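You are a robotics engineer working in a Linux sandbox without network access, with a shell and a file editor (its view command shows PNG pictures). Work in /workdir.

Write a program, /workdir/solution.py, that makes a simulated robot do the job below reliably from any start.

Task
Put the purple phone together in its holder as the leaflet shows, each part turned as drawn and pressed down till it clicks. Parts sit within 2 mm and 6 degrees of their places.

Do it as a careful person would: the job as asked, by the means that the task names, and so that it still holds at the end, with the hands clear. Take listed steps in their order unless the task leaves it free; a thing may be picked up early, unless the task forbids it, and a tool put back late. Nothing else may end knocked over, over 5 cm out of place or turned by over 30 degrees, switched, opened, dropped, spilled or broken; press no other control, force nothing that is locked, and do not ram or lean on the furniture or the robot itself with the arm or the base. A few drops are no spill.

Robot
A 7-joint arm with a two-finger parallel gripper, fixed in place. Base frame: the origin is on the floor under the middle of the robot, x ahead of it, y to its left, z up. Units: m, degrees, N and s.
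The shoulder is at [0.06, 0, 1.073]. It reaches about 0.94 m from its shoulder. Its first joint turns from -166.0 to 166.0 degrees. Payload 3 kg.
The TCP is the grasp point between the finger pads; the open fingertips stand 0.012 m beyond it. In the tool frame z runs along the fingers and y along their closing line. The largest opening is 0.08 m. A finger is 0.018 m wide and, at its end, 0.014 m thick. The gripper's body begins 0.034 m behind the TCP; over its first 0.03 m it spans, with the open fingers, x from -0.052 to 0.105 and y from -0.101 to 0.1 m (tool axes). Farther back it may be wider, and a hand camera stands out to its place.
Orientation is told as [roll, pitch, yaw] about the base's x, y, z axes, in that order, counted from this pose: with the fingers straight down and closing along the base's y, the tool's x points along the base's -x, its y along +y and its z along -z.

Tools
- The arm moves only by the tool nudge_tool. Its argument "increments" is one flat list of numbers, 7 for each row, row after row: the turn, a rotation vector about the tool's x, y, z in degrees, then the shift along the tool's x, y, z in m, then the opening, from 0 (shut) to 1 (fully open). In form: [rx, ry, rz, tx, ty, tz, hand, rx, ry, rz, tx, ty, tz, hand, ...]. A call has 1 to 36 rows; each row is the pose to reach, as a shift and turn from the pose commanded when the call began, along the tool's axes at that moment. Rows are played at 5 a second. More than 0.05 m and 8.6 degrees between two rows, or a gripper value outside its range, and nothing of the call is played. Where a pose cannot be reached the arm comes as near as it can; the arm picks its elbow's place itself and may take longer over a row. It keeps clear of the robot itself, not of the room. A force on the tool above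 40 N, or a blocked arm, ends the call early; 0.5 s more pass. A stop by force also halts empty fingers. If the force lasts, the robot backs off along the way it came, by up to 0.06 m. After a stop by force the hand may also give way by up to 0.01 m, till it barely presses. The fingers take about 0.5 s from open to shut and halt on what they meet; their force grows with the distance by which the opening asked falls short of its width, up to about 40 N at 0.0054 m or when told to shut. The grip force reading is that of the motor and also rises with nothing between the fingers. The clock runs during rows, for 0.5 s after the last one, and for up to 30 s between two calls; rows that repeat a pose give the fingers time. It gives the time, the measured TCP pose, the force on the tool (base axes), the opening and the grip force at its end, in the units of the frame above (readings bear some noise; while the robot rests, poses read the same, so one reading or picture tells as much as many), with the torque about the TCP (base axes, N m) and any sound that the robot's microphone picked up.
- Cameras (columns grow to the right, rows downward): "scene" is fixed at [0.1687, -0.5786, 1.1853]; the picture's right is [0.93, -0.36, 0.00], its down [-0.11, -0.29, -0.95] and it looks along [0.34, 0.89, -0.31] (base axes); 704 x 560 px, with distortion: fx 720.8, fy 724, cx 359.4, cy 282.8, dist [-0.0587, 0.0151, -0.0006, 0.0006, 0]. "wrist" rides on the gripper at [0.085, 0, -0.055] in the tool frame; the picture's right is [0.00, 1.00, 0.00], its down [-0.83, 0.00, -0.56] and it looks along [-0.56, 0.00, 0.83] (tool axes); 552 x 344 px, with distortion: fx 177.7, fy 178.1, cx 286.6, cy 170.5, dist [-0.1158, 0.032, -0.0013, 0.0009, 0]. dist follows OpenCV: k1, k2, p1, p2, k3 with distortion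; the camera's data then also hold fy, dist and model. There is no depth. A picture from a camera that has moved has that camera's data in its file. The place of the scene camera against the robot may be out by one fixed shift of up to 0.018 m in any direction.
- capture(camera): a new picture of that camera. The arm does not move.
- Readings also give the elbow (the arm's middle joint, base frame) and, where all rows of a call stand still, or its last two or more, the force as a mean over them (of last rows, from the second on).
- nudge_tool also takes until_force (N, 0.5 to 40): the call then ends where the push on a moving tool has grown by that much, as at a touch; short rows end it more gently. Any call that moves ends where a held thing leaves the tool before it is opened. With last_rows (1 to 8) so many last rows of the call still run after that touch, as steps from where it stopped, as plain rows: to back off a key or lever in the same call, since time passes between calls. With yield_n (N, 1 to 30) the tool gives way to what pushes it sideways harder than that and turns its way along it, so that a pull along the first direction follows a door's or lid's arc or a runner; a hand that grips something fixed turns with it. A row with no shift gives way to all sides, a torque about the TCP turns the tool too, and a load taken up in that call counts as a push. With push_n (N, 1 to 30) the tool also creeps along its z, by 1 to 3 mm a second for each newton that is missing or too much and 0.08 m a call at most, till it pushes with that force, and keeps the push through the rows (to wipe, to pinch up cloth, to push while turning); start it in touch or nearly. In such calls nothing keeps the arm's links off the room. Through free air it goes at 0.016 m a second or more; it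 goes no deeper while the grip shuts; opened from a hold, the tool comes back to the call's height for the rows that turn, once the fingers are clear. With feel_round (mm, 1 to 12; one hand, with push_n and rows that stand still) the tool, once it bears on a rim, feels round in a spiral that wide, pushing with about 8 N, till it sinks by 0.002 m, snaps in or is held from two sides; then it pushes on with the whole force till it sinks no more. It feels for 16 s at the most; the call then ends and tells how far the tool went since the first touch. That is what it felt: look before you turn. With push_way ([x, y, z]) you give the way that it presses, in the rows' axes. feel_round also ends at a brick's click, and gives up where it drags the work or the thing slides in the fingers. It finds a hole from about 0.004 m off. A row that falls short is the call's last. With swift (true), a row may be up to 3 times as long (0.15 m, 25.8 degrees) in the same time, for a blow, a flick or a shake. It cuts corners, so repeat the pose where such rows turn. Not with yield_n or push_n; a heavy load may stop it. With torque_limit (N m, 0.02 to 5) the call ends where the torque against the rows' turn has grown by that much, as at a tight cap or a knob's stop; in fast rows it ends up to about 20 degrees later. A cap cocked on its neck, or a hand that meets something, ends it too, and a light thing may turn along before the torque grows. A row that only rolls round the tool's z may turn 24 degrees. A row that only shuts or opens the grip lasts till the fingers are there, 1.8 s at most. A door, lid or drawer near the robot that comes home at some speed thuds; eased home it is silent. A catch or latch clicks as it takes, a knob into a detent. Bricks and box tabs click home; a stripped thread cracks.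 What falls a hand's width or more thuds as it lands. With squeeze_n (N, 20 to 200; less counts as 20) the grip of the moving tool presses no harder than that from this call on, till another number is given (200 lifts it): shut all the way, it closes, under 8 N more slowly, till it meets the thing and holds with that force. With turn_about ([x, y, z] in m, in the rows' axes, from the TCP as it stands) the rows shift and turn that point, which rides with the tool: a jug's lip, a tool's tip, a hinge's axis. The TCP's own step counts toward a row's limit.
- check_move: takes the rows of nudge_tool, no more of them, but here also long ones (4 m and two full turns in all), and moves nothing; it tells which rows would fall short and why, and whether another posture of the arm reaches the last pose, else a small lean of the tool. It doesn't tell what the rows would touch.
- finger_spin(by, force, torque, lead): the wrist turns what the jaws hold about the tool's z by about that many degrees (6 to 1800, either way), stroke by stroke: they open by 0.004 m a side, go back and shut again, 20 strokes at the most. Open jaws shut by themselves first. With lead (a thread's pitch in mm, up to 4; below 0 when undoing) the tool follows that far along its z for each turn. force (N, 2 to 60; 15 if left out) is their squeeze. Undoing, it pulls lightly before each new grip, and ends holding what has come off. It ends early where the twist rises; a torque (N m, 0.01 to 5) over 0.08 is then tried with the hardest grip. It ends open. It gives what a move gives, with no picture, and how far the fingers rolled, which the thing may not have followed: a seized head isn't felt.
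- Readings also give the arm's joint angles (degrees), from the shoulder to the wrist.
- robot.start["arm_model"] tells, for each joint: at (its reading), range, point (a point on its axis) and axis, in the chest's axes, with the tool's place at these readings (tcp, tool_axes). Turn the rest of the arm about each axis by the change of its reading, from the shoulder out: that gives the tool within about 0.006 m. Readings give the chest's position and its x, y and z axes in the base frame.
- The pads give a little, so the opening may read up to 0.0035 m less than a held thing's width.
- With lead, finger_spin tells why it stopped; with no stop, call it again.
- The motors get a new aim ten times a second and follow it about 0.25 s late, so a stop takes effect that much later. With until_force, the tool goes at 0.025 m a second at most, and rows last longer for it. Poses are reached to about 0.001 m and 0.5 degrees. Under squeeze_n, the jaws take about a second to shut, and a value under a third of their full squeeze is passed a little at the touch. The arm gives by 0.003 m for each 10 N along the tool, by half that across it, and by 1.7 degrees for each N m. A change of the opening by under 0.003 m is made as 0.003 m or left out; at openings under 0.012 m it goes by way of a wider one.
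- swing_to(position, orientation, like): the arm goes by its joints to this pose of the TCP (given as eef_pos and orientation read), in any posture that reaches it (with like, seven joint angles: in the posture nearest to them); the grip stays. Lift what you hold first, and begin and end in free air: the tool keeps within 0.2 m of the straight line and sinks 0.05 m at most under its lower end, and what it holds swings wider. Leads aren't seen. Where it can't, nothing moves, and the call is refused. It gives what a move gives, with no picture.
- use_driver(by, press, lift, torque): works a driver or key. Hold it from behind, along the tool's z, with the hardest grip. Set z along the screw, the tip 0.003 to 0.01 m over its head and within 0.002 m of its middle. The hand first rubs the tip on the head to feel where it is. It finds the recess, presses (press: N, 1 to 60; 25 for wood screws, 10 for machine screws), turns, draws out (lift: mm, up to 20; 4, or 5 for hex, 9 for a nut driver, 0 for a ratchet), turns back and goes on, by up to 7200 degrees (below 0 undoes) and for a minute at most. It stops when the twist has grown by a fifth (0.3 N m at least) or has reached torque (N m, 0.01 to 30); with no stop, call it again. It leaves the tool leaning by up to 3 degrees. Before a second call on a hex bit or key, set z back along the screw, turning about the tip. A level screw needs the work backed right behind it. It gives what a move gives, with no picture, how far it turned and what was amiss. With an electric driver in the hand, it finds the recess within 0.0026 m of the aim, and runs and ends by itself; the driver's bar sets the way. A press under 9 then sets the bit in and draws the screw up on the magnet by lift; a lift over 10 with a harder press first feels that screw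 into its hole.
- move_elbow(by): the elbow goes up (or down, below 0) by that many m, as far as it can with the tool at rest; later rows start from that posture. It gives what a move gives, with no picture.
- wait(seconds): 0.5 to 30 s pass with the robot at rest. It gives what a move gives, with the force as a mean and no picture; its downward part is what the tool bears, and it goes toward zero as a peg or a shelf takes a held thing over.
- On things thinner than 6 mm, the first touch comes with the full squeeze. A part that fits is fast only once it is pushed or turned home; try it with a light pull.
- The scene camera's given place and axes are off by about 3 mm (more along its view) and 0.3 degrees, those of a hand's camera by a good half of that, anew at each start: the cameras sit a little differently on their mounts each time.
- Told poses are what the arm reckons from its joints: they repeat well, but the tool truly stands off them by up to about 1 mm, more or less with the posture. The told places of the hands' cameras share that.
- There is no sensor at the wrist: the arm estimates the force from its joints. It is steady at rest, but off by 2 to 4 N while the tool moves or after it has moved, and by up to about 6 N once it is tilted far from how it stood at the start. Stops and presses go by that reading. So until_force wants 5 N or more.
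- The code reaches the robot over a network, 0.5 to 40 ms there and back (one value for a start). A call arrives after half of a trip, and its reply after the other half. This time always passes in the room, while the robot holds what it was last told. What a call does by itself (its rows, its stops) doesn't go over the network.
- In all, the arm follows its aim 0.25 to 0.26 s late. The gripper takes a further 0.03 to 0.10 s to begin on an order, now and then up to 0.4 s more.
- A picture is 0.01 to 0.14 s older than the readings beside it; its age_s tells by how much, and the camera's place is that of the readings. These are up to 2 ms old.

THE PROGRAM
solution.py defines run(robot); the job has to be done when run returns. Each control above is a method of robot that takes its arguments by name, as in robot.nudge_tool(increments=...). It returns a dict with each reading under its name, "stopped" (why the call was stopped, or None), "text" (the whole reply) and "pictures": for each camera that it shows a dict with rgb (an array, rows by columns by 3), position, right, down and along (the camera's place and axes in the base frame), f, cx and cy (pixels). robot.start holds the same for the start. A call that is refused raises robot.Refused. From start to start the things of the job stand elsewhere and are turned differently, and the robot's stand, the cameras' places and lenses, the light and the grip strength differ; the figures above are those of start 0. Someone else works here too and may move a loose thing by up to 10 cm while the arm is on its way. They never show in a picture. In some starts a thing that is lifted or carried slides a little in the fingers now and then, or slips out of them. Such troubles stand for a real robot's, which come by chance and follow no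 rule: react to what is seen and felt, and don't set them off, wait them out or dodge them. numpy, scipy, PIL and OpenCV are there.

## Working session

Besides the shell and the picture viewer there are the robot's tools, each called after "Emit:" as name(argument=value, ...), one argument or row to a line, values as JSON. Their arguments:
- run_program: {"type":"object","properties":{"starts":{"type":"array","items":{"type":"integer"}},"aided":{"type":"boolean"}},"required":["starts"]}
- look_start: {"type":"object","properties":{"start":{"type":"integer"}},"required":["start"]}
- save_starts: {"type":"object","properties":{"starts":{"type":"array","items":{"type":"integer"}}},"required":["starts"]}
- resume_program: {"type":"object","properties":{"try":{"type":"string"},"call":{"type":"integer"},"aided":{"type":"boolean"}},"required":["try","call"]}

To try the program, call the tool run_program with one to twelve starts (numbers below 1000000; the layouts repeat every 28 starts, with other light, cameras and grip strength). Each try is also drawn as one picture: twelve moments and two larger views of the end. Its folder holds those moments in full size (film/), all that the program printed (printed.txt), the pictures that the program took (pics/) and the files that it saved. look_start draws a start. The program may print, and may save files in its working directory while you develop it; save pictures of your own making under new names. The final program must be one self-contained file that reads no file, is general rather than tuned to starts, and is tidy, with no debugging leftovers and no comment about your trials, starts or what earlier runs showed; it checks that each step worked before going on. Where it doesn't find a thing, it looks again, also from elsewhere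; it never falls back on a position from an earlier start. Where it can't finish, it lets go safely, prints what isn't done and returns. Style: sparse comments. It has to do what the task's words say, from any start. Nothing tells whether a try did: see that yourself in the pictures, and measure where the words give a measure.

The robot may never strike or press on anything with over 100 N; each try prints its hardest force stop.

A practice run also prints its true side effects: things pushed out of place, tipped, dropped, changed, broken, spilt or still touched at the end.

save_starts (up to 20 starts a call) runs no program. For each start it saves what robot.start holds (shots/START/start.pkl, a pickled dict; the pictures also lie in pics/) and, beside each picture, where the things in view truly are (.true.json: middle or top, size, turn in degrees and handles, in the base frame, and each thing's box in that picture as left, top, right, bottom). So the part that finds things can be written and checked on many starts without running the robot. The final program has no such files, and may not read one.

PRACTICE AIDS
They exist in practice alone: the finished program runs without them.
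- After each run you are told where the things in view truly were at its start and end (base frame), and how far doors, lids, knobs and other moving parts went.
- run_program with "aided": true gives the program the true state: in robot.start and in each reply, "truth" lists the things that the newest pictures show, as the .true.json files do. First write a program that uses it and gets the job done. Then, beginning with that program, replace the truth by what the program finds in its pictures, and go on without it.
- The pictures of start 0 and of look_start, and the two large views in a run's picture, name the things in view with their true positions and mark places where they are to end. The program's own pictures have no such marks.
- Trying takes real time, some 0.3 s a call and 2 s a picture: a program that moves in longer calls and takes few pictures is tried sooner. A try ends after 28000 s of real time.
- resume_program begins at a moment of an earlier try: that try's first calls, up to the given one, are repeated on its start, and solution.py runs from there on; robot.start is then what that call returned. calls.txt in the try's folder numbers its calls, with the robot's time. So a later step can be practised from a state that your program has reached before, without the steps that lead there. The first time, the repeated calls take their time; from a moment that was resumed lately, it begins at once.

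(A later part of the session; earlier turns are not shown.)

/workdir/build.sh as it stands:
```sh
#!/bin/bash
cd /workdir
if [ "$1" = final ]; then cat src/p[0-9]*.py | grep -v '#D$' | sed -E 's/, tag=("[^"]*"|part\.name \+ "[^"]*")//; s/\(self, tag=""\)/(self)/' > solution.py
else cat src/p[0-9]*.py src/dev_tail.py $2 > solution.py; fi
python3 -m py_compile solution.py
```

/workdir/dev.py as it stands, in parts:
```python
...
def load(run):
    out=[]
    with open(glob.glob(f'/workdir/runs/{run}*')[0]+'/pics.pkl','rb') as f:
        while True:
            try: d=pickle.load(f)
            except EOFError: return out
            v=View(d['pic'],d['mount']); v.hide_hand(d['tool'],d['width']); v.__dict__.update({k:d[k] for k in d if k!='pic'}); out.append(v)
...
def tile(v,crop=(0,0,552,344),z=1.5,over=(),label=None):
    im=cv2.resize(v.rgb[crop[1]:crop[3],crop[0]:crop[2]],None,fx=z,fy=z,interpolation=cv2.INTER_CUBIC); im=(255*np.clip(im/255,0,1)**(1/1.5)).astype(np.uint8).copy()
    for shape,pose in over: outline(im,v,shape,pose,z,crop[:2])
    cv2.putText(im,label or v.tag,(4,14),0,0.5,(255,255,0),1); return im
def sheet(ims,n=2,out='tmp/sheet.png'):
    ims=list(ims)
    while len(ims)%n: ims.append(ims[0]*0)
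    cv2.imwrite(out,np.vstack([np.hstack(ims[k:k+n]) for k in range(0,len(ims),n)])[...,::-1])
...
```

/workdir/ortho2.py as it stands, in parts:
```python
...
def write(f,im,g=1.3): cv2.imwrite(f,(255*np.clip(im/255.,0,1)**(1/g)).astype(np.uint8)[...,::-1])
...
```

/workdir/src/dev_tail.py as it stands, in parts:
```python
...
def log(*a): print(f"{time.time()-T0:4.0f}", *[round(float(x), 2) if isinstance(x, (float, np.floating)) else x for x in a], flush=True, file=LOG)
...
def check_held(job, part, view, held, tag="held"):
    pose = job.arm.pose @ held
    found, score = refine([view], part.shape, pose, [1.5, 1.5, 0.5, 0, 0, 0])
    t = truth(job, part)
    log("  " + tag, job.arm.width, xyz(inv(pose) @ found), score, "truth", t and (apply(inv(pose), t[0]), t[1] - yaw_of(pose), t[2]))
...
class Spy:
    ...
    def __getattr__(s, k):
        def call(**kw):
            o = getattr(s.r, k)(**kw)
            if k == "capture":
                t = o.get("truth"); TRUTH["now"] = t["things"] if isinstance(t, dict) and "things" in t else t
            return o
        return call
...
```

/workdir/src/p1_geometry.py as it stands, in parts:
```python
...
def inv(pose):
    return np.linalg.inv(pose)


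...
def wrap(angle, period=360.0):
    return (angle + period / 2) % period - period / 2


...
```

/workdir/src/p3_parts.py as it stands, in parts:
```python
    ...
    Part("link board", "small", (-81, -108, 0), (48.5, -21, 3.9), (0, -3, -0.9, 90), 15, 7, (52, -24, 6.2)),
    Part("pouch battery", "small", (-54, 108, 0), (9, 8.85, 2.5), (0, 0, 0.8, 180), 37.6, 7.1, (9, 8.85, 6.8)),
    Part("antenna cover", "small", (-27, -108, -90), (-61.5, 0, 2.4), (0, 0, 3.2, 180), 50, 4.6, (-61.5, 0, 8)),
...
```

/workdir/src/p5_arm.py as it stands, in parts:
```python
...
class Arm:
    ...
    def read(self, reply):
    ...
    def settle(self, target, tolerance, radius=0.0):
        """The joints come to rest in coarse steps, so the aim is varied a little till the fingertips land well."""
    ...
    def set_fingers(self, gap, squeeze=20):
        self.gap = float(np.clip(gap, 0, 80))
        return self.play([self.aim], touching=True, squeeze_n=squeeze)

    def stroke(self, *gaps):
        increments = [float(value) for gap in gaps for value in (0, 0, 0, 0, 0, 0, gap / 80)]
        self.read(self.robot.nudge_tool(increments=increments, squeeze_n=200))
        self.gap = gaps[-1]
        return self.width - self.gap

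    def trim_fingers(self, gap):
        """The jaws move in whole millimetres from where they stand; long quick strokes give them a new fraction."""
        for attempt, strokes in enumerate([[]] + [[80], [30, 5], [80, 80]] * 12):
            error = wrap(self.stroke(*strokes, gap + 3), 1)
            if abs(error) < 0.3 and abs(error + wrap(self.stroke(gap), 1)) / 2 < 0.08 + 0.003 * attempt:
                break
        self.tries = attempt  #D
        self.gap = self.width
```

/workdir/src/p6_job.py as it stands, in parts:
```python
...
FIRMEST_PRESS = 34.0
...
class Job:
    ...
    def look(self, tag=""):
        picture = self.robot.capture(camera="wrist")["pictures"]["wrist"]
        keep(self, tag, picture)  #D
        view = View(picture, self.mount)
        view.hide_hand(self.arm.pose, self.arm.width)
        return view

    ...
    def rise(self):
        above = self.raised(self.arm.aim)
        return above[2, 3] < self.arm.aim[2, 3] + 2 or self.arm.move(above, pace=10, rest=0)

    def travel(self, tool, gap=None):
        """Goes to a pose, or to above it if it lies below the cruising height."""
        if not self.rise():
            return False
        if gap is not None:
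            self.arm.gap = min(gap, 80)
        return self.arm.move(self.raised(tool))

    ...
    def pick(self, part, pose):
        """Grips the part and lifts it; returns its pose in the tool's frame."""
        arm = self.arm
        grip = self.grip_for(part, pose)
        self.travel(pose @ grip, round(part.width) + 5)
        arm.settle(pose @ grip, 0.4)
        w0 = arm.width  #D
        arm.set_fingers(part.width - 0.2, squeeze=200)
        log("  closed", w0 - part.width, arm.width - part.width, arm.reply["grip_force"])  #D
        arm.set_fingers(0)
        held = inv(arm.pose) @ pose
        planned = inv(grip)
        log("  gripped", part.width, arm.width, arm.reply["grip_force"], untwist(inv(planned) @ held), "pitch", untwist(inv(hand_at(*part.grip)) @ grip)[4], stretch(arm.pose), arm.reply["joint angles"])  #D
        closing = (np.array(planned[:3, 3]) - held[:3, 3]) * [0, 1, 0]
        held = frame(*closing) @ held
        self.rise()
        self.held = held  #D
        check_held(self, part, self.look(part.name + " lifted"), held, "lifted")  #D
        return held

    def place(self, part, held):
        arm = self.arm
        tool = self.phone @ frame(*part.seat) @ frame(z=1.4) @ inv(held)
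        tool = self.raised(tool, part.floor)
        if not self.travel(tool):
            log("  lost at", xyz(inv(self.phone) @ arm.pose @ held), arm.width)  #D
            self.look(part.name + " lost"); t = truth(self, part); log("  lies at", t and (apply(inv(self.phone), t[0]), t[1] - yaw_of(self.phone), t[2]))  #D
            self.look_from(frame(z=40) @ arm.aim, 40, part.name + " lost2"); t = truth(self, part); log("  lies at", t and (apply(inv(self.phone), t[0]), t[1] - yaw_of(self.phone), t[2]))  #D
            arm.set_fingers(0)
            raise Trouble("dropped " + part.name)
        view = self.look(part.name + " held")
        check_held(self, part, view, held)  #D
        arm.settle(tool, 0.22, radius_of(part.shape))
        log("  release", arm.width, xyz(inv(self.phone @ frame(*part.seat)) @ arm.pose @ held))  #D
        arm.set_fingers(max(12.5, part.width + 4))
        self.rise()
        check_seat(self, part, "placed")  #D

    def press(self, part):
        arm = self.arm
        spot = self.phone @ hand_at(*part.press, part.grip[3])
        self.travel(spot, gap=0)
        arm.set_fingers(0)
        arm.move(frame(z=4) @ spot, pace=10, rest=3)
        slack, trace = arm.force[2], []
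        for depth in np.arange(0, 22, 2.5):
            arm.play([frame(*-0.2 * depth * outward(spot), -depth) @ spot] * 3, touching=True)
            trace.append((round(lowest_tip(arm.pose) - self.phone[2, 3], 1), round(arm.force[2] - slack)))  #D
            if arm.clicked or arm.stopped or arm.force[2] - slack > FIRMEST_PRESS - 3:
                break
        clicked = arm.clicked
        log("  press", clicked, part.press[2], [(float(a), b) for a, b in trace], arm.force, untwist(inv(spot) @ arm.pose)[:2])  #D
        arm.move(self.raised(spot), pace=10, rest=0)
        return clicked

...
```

View /workdir/tmp/leaf.png

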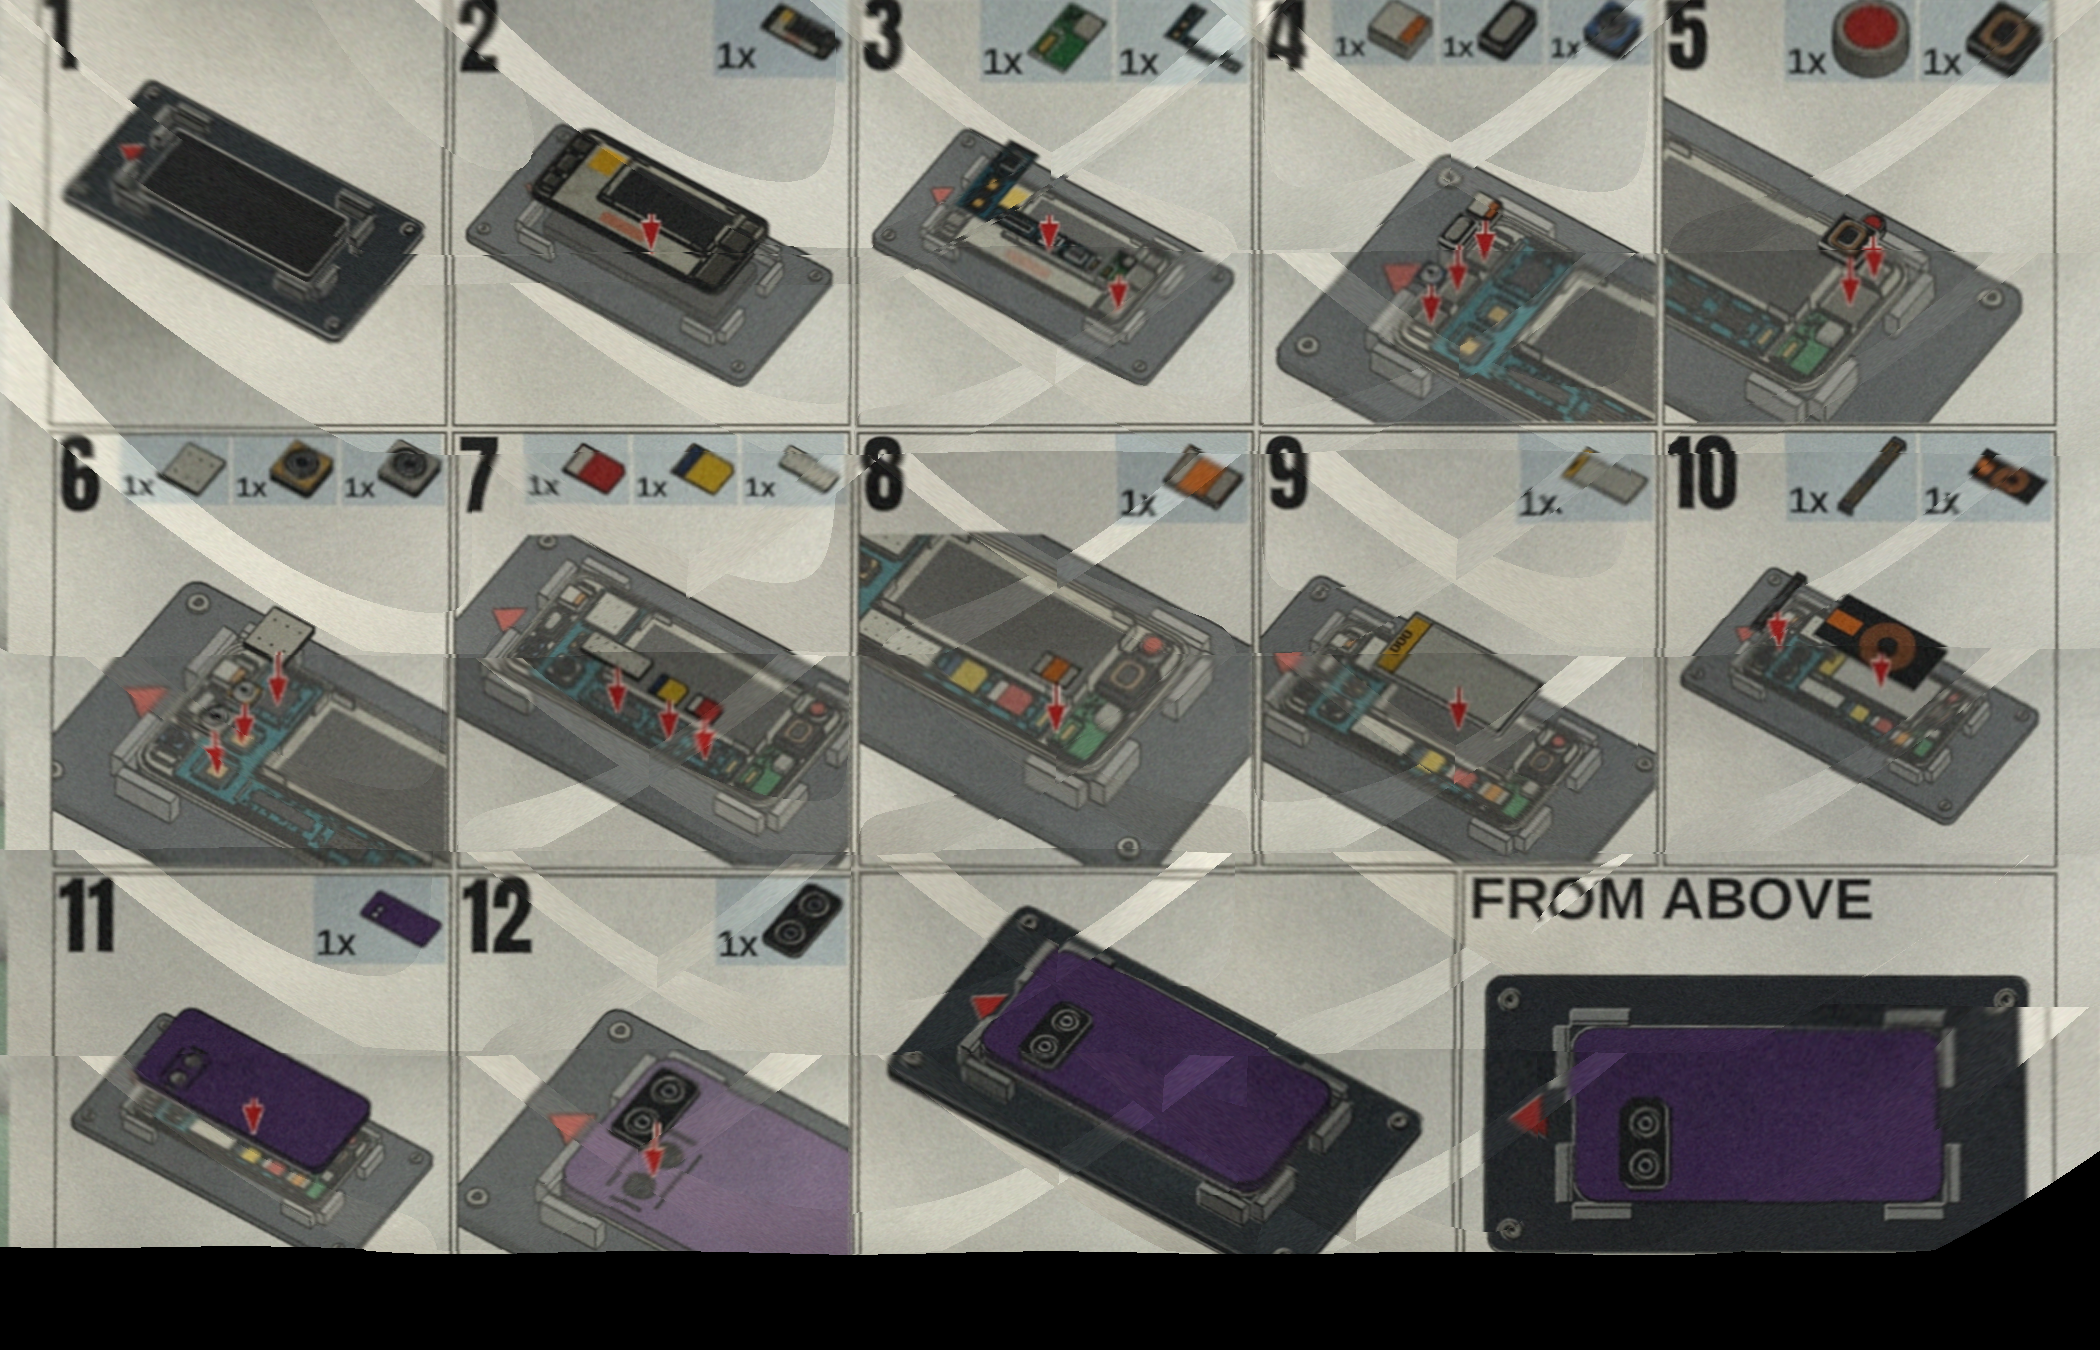

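```bash
cd /workdir; python3 summ.py 022; ls runs/022_start4; cat x13.py; python3 - <<'E'
from dev import *
V=load('022_start4')
print([v.tag for v in V][:40])
E
```

```text
== runs/022_start3
calls.txt
film
film.png
pics
pics.pkl
printed.txt
solution.py
def exp(self):
    P,arm,rng=prep(self)
    modes=["plain","roll","short"]; n0=rng.integers(3)
    LEN={"link board":11,"square shield":17,"long shield":30,"micro sim":15,"memory card":15}
    for name in ("link board","square shield","long shield","micro sim","memory card"):
        part=P[name]; w=part.width; rest=self.mats["small"]@frame(*part.rest[:2],0,part.rest[2]); pose=self.locate(part,rest); y0=now(self,part)["yaw"]; t=THICK[name]
        for k in range(18):
            mode=modes[n0%3]; n0+=1
            if t<1 and mode=="roll": mode="plain"
            t0=now(self,part)
            if not t0 or t0["tilt"]>3 or t0["centre"][2]<.7505: log("LOST",name,t0); break
            yaw=wrap(t0["yaw"]-y0); z,h=part.grip[2:]
            centre=pose@frame(yaw=yaw+h)
            off=9+LEN[name]/2-6 if mode=="short" else 0
            g=centre@hand_at(off,0,z,0)
            arm.move(self.raised(g,8),pace=10,rest=0) if k else self.travel(g)
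            arm.trim_fingers(w+5.27); wt=arm.width
            arm.move(g,pace=10,rest=2)
            arm.stroke(wt-5); gp=arm.width-w
            if mode=="roll": arm.move(centre@frame(z=t/2)@twist([0,0,0,np.degrees(t/w),0,0])@frame(z=-t/2)@inv(centre)@g,rest=2)
            if mode=="short":
                pv=centre@frame(off-6); turn=(-1 if yaw>0 else 1)*6
                arm.play([pv@frame(yaw=turn*s/3)@inv(pv)@g for s in (1,2,3)])
            arm.set_fingers(0,20)
            t1=now(self,part); hy=wrap(yaw_of(arm.pose)-yaw_of(g))
            log("TRIAL",name.replace(" ","_"),mode,"tries",arm.tries,"g %.1f lag %.1f"%(gp,abs(hy-wrap(t1["yaw"]-t0["yaw"]))),"| w %.1f F"%(arm.width-w),arm.reply["grip_force"],"tilt",t1["tilt"])
            if mode=="roll": arm.move(g,rest=1)
            arm.set_fingers(round(w)+5,200)
            if t1["tilt"]>40: break
        self.rise()
Job.run=exp
['survey', 'calib', 'calib', 'calib', 'calib', 'calib', 'calib', 'calib', 'survey', 'chassis over', 'chassis pre', 'chassis lifted', 'chassis held', 'chassis placed', 'phone', 'phone', 'phone', 'port board over', 'port board pre', 'port board lifted', 'port board held', 'port board placed', 'logic board over', 'logic board pre', 'logic board lifted', 'logic board held', 'logic board placed', 'phone', 'phone', 'phone', 'headphone module over', 'headphone module pre', 'headphone module lifted', 'headphone module held', 'headphone module placed', 'ear speaker over', 'ear speaker pre', 'ear speaker lifted', 'ear speaker held', 'ear speaker placed']Traceback (most recent call last):
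  File "/workdir/summ.py", line 4, in <module>
    for l in open(d+'/log.txt'):
             ~~~~^^^^^^^^^^^^^^
FileNotFoundError: [Errno 2] No such file or directory: 'runs/022_start3/log.txt'
```

```bash
cd /workdir; python3 - <<'E'
from dev import *
V=load('022_start4')
ims=[]
for n in ['port board','headphone module','selfie camera','coin motor','square shield','memory card','link board','camera bezel']:
    for t in ('pre','lifted','held','placed'):
        v=[v for v in V if v.tag==n+' '+t][0]
        ims.append(tile(v,(226,110,346,230),3.2))
sheet(ims,4)
E
```

```text
(no output)
```

View /workdir/tmp/sheet.png

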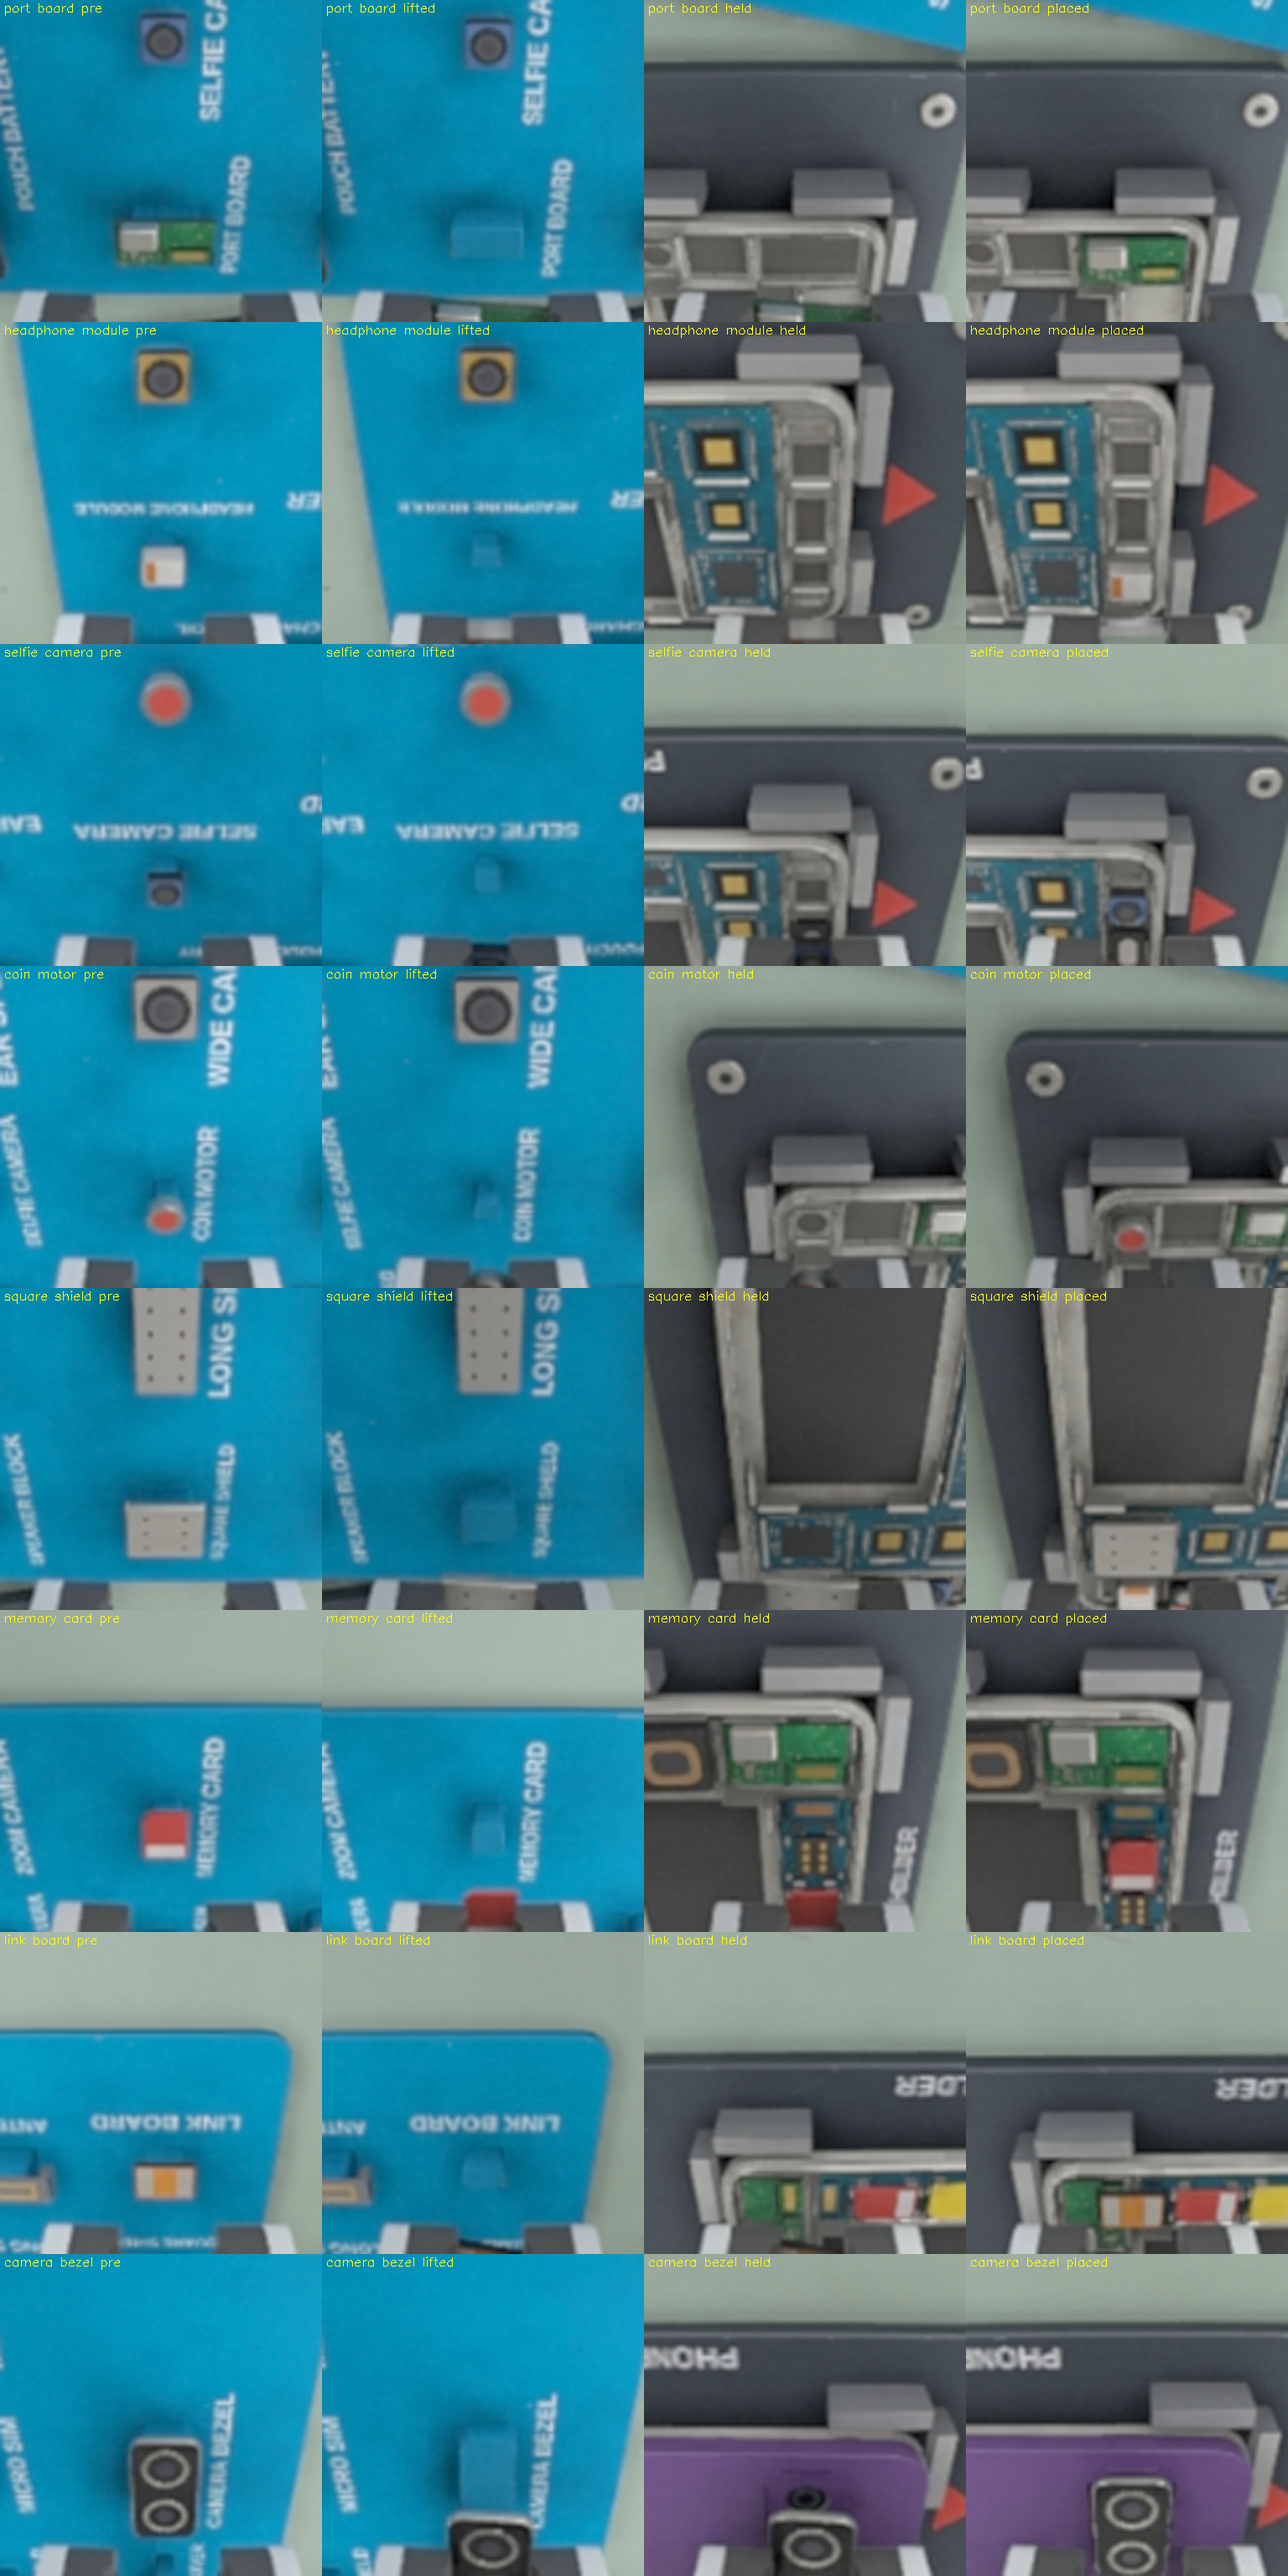

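```bash
cd /workdir; python3 - <<'E'
from dev import *
V=load('022_start4'); W=load('022_start5')
ims=[]
for n in ['port board','headphone module','selfie camera','coin motor','square shield','micro sim','link board','camera bezel']:
    for X in V,W:
      for t in ('lifted','held'):
        v=[v for v in X if v.tag==n+' '+t][0]
        ims.append(tile(v,(251,205,321,255),4.5))
sheet(ims,4)
E
```

```text
(no output)
```

View /workdir/tmp/sheet.png

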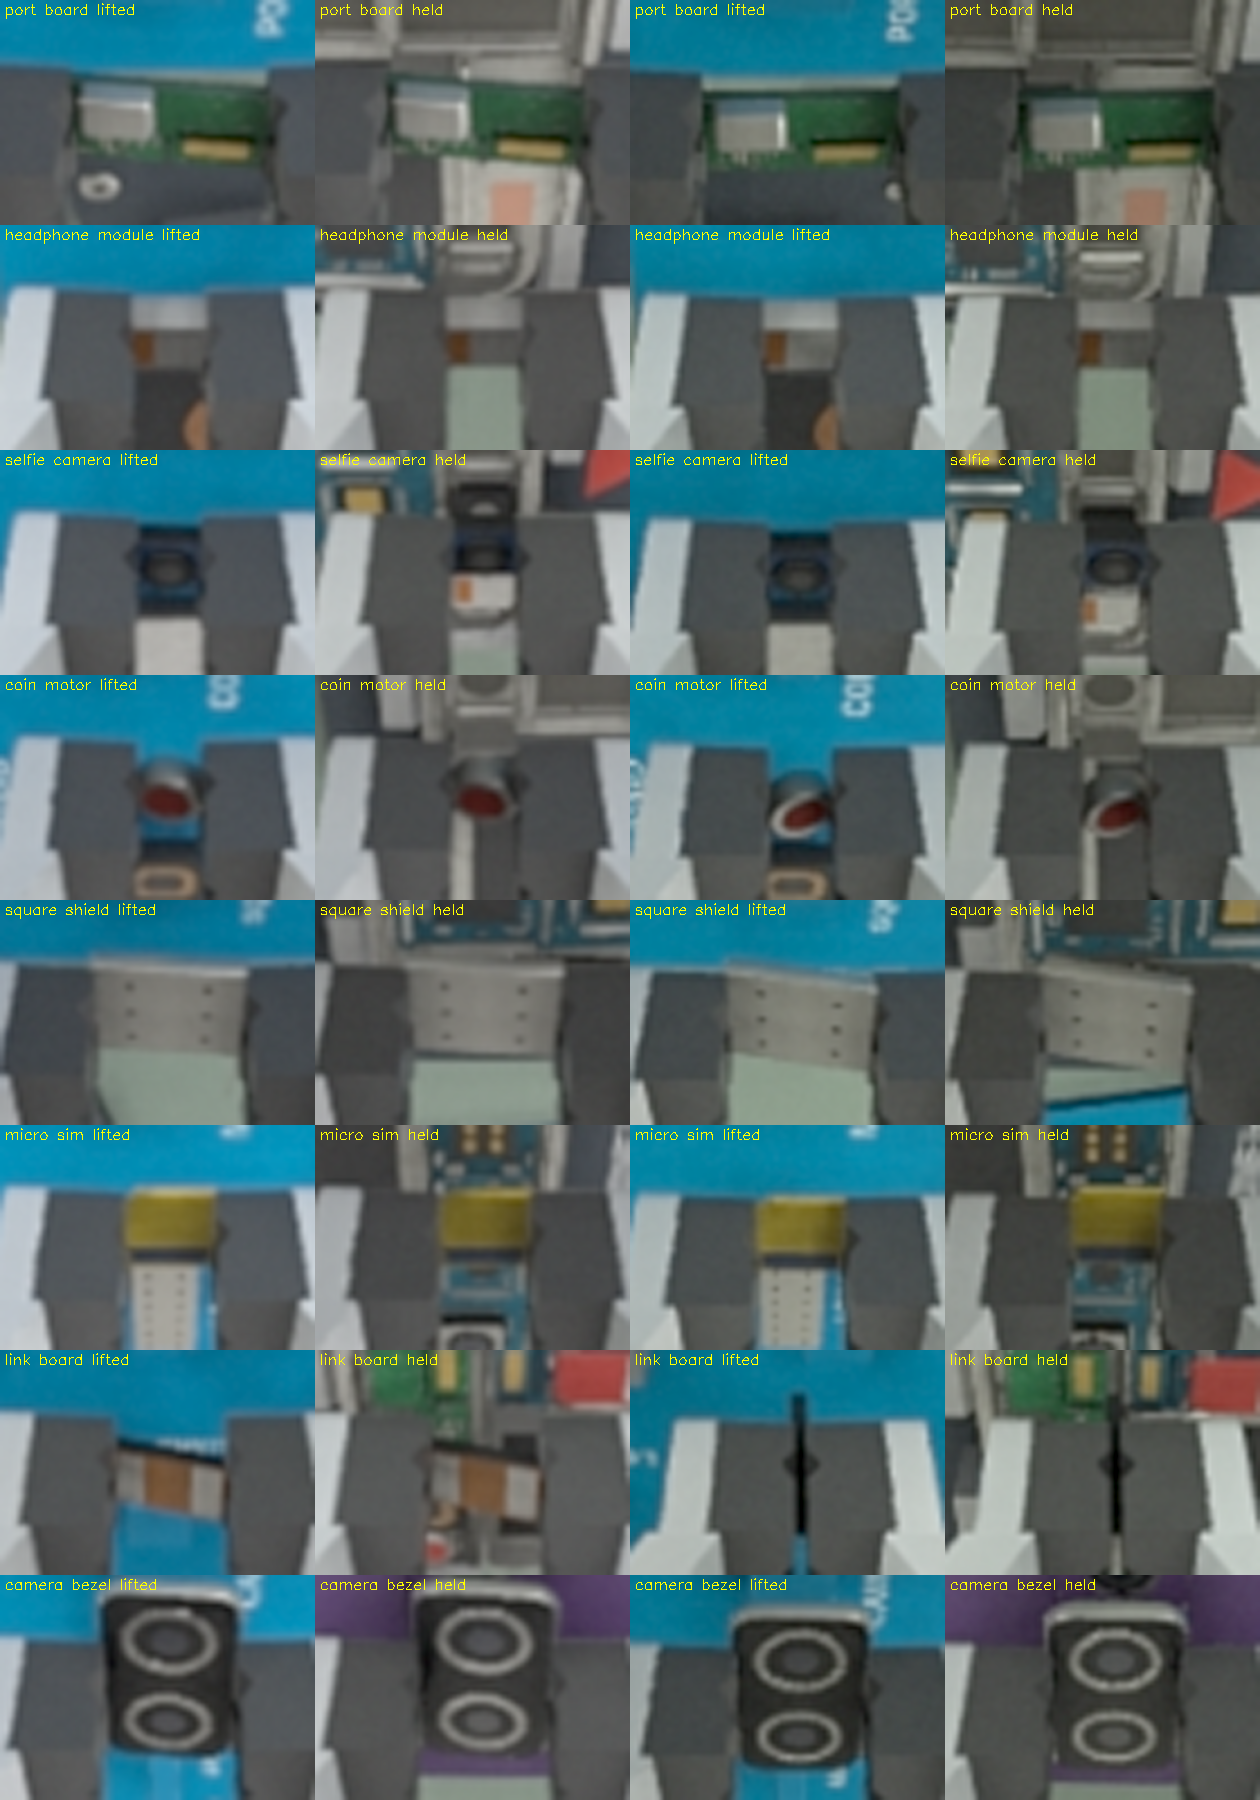

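```bash
cd /workdir; grep -h -A12 "speaker block" runs/018_start*/printed.txt | grep -E "press|>>|release" | cut -c1-220 | head -12
python3 - <<'E'
import re
p='src/p6_job.py'; s=open(p).read()
old=s[s.index("        self.travel(pose @ grip, round(part.width) + 5)\n"):s.index("        held = inv(arm.pose) @ pose\n")]
new='''        self.travel(pose @ grip, round(part.width) + 5)
        thin = 11 <= part.width < 30
        if thin:
            arm.trim_fingers(part.width + 5.27)
        arm.settle(pose @ grip, 0.4)
        w0 = arm.width  #D
        if thin:
            arm.stroke(arm.width - 5)
        log("  closed", w0 - part.width, arm.width - part.width, arm.reply["grip_force"])  #D
        arm.set_fingers(0)
'''
s=s.replace(old,new)
s=s.replace('''        self.rise()
        self.held = held  #D
''','''        self.held = held  #D
        check_held(self, part, self.look(part.name + " gripped"), held, "ingrip")  #D
        self.rise()
''')
s=s.replace('''        arm.set_fingers(max(12.5, part.width + 4))
''','''        check_held(self, part, self.look(part.name + " low"), held, "low")  #D
        arm.set_fingers(max(12.5, part.width + 4))
''')
s=s.replace("arm.force[2] - slack > FIRMEST_PRESS - 3:","arm.force[2] - slack > (10 if part.name == 'chassis' else FIRMEST_PRESS - 3):")
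open(p,'w').write(s)
p='src/p3_parts.py'; s=open(p).read(); s=s.replace("180), 37.6,","180), 38,"); open(p,'w').write(s)
p='src/p5_arm.py'; s=open(p).read()
old=s[s.index("        for attempt, strokes in enumerate"):s.index("        self.tries")]
new='''        for attempt, strokes in enumerate([[]] + [[80], [30, 5], [80, 80]] * 12):
            first = wrap(self.stroke(*strokes, gap + 3), 1)
            if abs(first) < 0.3:
                second = self.stroke(gap)
                if abs(second) < 0.45 and abs(first + second) / 2 < 0.08 + 0.003 * attempt:
                    break
        else:
            self.stroke(gap)
'''
s=s.replace(old,new); open(p,'w').write(s)
p='src/dev_tail.py'; s=open(p).read()
s=s.replace('''            if k == "capture":
                t = o.get("truth"); TRUTH["now"] = t["things"] if isinstance(t, dict) and "things" in t else t
''','''            t = o.get("truth"); TRUTH["now"] = t["things"] if isinstance(t, dict) and "things" in t else t
''')
open(p,'w').write(s)
E
./build.sh dev
```

```text
 187   release 15.1 [-0.01  0.05  2.01 -0.01]
 191    >> stopped in row 3: the force on the tool passed its limit at 40 N (the readings are from after the stop); the commanded pose is now the measured one snap [] [2.4, 47.1, 26.9, 101.6, -31.9, 39.0, -42.8]
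 191   press True 7.6 [(8.3, -1), (7.0, 4), (7.0, 23)] [-8.66 -2.79 24.69] [-0.6   0.12]
 176   release 15.0 [ 0.05  0.08  2.98 -0.25]
 181    >> None snap [] [-4.9, 57.6, 37.2, 88.6, -42.8, 48.6, -41.4]
 181   press True 7.6 [(8.3, 2), (7.2, 4), (7.1, 8)] [-1.37 -0.34  7.45] [-0.29  0.36]
 169   release 15.1 [ 0.15 -0.22  2.45 -0.08]
 174    >> stopped in row 3: the force on the tool passed its limit at 40 N (the readings are from after the stop); the commanded pose is now the measured one snap [] [25.8, 48.7, 38.5, 106.9, -45.3, 40.9, -44.3]
 174   press True 7.6 [(8.0, 0), (7.0, 4), (6.8, 9)] [-2.1   2.55 10.35] [0.65 1.16]
```

Emit:
run_program(
  starts=[7,8,9,10,11,12],
  aided=true,
)

```text
start 7: the program ran to its end; ended at 1190 s after 1062 calls; force stops 2, the hardest at 41 N; side effects: none; picture: runs/031_start7/film.png
truly, at the start (base frame, m): phone chassis middle [0.062, 0.706, 0.755], turned -50.0 degrees; logic board middle [0.134, 0.766, 0.753], turned -50.0 degrees; port board middle [0.439, 0.504, 0.753], turned -47.0 degrees; selfie camera middle [0.476, 0.464, 0.753], turned -47.0 degrees; ear speaker middle [0.513, 0.424, 0.753], turned -47.0 degrees; headphone module middle [0.549, 0.385, 0.753], turned -47.0 degrees; speaker block middle [0.403, 0.47, 0.754], turned -47.0 degrees; coin motor middle [0.439, 0.43, 0.753], turned -47.0 degrees; wide camera middle [0.476, 0.39, 0.753], turned -47.0 degrees; zoom camera middle [0.513, 0.351, 0.753], turned -47.0 degrees; square shield middle [0.364, 0.434, 0.752], turned -47.0 degrees; long shield middle [0.401, 0.395, 0.752], turned -47.0 degrees; micro sim middle [0.438, 0.355, 0.751], turned -47.0 degrees; memory card middle [0.474, 0.315, 0.751], turned -47.0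 degrees; link board middle [0.326, 0.399, 0.752], turned -47.0 degrees; pouch battery middle [0.503, 0.526, 0.753], turned -47.0 degrees
truly, at the end (base frame, m): phone chassis middle [0.308, 0.504, 0.753], turned -116.0 degrees; logic board middle [0.319, 0.616, 0.753], turned -51.0 degrees; port board middle [0.361, 0.578, 0.756], turned -49.0 degrees; back shell middle [0.329, 0.627, 0.763], turned -45.0 degrees; camera bezel middle [0.291, 0.65, 0.769], turned -44.0 degrees; large parts rest middle [0.133, 0.764, 0.748], turned -50.0 degrees; small parts rest middle [0.461, 0.413, 0.748], turned -47.0 degrees; phone leaflet middle [0.563, 0.807, 0.873], turned -39.0 degrees

start 8: the program ran to its end; ended at 922 s after 830 calls; force stops 1, the hardest at 40 N; side effects: none; picture: runs/031_start8/film.png
truly, at the start (base frame, m): phone chassis middle [0.004, 0.651, 0.755], turned -36.0 degrees; logic board middle [0.058, 0.728, 0.753], turned -36.0 degrees; port board middle [0.352, 0.505, 0.753], turned -54.0 degrees; selfie camera middle [0.384, 0.461, 0.753], turned -54.0 degrees; ear speaker middle [0.416, 0.418, 0.753], turned -54.0 degrees; headphone module middle [0.448, 0.374, 0.753], turned -54.0 degrees; speaker block middle [0.312, 0.475, 0.754], turned -54.0 degrees; coin motor middle [0.344, 0.431, 0.753], turned -54.0 degrees; wide camera middle [0.376, 0.388, 0.753], turned -54.0 degrees; zoom camera middle [0.408, 0.345, 0.753], turned -54.0 degrees; square shield middle [0.27, 0.444, 0.752], turned -54.0 degrees; long shield middle [0.302, 0.4, 0.752], turned -54.0 degrees; micro sim middle [0.334, 0.357, 0.751], turned -54.0 degrees; memory card middle [0.366, 0.314, 0.751], turned -54.0 degrees; link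 board middle [0.228, 0.413, 0.752], turned -54.0 degrees; pouch battery middle [0.418, 0.52, 0.753], turned -54.0 degrees
truly, at the end (base frame, m): phone chassis middle [0.223, 0.59, 0.758], turned -45.0 degrees; pouch battery middle [0.36, 0.543, 0.747], turned -54.0 degrees; back shell middle [0.223, 0.59, 0.761], turned -45.0 degrees; camera bezel middle [0.185, 0.613, 0.764], turned -45.0 degrees; large parts rest middle [0.057, 0.726, 0.748], turned -36.0 degrees; small parts rest middle [0.363, 0.412, 0.748], turned -54.0 degrees; phone leaflet middle [0.342, 0.824, 0.873], turned -45.0 degrees

start 9: the program ran to its end; ended at 740 s after 707 calls; force stops 1, the hardest at 40 N; side effects: none; picture: runs/031_start9/film.png
truly, at the start (base frame, m): phone chassis middle [0.009, 0.674, 0.755], turned -46.0 degrees; logic board middle [0.077, 0.739, 0.753], turned -46.0 degrees; port board middle [0.374, 0.49, 0.753], turned -50.0 degrees; selfie camera middle [0.409, 0.449, 0.753], turned -50.0 degrees; ear speaker middle [0.444, 0.408, 0.753], turned -50.0 degrees; headphone module middle [0.479, 0.367, 0.753], turned -50.0 degrees; speaker block middle [0.336, 0.458, 0.754], turned -50.0 degrees; coin motor middle [0.371, 0.417, 0.753], turned -50.0 degrees; wide camera middle [0.406, 0.375, 0.753], turned -50.0 degrees; zoom camera middle [0.441, 0.334, 0.753], turned -50.0 degrees; square shield middle [0.296, 0.424, 0.752], turned -50.0 degrees; long shield middle [0.331, 0.383, 0.752], turned -50.0 degrees; micro sim middle [0.366, 0.342, 0.751], turned -50.0 degrees; memory card middle [0.401, 0.301, 0.751], turned -50.0 degrees; link board middle [0.257, 0.39, 0.752], turned -50.0 degrees; pouch battery middle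 [0.439, 0.51, 0.753], turned -50.0 degrees
truly, at the end (base frame, m): phone chassis middle [0.258, 0.626, 0.758], turned -45.0 degrees; back shell middle [0.258, 0.626, 0.761], turned -45.0 degrees; camera bezel middle [0.22, 0.648, 0.764], turned -45.0 degrees; large parts rest middle [0.076, 0.738, 0.748], turned -46.0 degrees; small parts rest middle [0.392, 0.399, 0.748], turned -50.0 degrees; phone leaflet middle [0.388, 0.845, 0.873], turned -39.0 degrees

start 10: the program ran to its end; ended at 840 s after 799 calls; force stops 1, the hardest at 40 N; side effects: none; picture: runs/031_start10/film.png
truly, at the start (base frame, m): phone chassis middle [0.477, 0.511, 0.755], turned -93.0 degrees; logic board middle [0.571, 0.507, 0.753], turned -93.0 degrees; port board middle [0.639, 0.173, 0.753], turned -85.0 degrees; selfie camera middle [0.643, 0.119, 0.753], turned -85.0 degrees; ear speaker middle [0.648, 0.065, 0.753], turned -85.0 degrees; headphone module middle [0.653, 0.011, 0.753], turned -85.0 degrees; speaker block middle [0.589, 0.168, 0.754], turned -85.0 degrees; coin motor middle [0.593, 0.114, 0.753], turned -85.0 degrees; wide camera middle [0.598, 0.061, 0.753], turned -85.0 degrees; zoom camera middle [0.603, 0.007, 0.753], turned -85.0 degrees; square shield middle [0.537, 0.164, 0.752], turned -85.0 degrees; long shield middle [0.542, 0.11, 0.752], turned -85.0 degrees; micro sim middle [0.546, 0.056, 0.751], turned -85.0 degrees; memory card middle [0.551, 0.002, 0.751], turned -85.0 degrees; link board middle [0.485, 0.159, 0.752], turned -85.0 degrees; pouch battery middle [0.703, 0.151, 0.753], turned -85.0 degrees
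truly, at the end (base frame, m): phone chassis middle [0.625, 0.31, 0.758], turned -90.0 degrees; back shell middle [0.625, 0.31, 0.761], turned -90.0 degrees; camera bezel middle [0.614, 0.353, 0.764], turned -90.0 degrees; large parts rest middle [0.569, 0.507, 0.748], turned -93.0 degrees; small parts rest middle [0.6, 0.088, 0.748], turned -85.0 degrees; phone leaflet middle [0.924, 0.367, 0.873], turned -89.0 degrees

start 11: the program ran to its end; ended at 854 s after 805 calls; force stops 1, the hardest at 40 N; side effects: none; picture: runs/031_start11/film.png
truly, at the start (base frame, m): phone chassis middle [0.468, 0.56, 0.755], turned -89.0 degrees; logic board middle [0.562, 0.562, 0.753], turned -89.0 degrees; port board middle [0.605, 0.218, 0.753], turned -88.0 degrees; selfie camera middle [0.606, 0.164, 0.753], turned -88.0 degrees; ear speaker middle [0.607, 0.11, 0.753], turned -88.0 degrees; headphone module middle [0.609, 0.056, 0.753], turned -88.0 degrees; speaker block middle [0.555, 0.216, 0.754], turned -88.0 degrees; coin motor middle [0.556, 0.162, 0.753], turned -88.0 degrees; wide camera middle [0.557, 0.108, 0.753], turned -88.0 degrees; zoom camera middle [0.559, 0.054, 0.753], turned -88.0 degrees; square shield middle [0.503, 0.215, 0.752], turned -88.0 degrees; long shield middle [0.504, 0.161, 0.752], turned -88.0 degrees; micro sim middle [0.506, 0.107, 0.751], turned -88.0 degrees; memory card middle [0.507, 0.053, 0.751], turned -88.0 degrees; link board middle [0.451, 0.214, 0.752], turned -88.0 degrees; pouch battery middle [0.667, 0.192, 0.753], turned -88.0 degrees
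truly, at the end (base frame, m): phone chassis middle [0.625, 0.36, 0.758], turned -90.0 degrees; back shell middle [0.625, 0.36, 0.761], turned -90.0 degrees; camera bezel middle [0.614, 0.403, 0.764], turned -91.0 degrees; large parts rest middle [0.56, 0.562, 0.748], turned -89.0 degrees; small parts rest middle [0.561, 0.135, 0.748], turned -88.0 degrees; phone leaflet middle [0.881, 0.287, 0.873], turned -97.0 degrees

start 12: the program ran to its end; ended at 812 s after 759 calls; force stops 2, the hardest at 40 N; side effects: none; picture: runs/031_start12/film.png
truly, at the start (base frame, m): phone chassis middle [0.449, 0.548, 0.755], turned -84.0 degrees; logic board middle [0.543, 0.557, 0.753], turned -84.0 degrees; port board middle [0.562, 0.174, 0.753], turned -90.0 degrees; selfie camera middle [0.562, 0.12, 0.753], turned -90.0 degrees; ear speaker middle [0.562, 0.066, 0.753], turned -90.0 degrees; headphone module middle [0.562, 0.012, 0.753], turned -90.0 degrees; speaker block middle [0.512, 0.174, 0.754], turned -90.0 degrees; coin motor middle [0.512, 0.12, 0.753], turned -90.0 degrees; wide camera middle [0.512, 0.066, 0.753], turned -90.0 degrees; zoom camera middle [0.512, 0.012, 0.753], turned -90.0 degrees; square shield middle [0.46, 0.174, 0.752], turned -90.0 degrees; long shield middle [0.46, 0.12, 0.752], turned -90.0 degrees; micro sim middle [0.46, 0.066, 0.751], turned -90.0 degrees; memory card middle [0.46, 0.012, 0.751], turned -90.0 degrees; link board middle [0.408, 0.174, 0.752], turned -90.0 degrees; pouch battery middle [0.624, 0.147, 0.753], turned -90.0 degrees
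truly, at the end (base frame, m): phone chassis middle [0.575, 0.36, 0.758], turned -90.0 degrees; micro sim middle [0.46, 0.064, 0.751], turned -90.0 degrees; back shell middle [0.575, 0.36, 0.761], turned -90.0 degrees; camera bezel middle [0.564, 0.403, 0.764], turned -89.0 degrees; large parts rest middle [0.541, 0.557, 0.748], turned -84.0 degrees; small parts rest middle [0.516, 0.093, 0.748], turned -90.0 degrees; phone leaflet middle [0.855, 0.337, 0.873], turned -94.0 degrees
```

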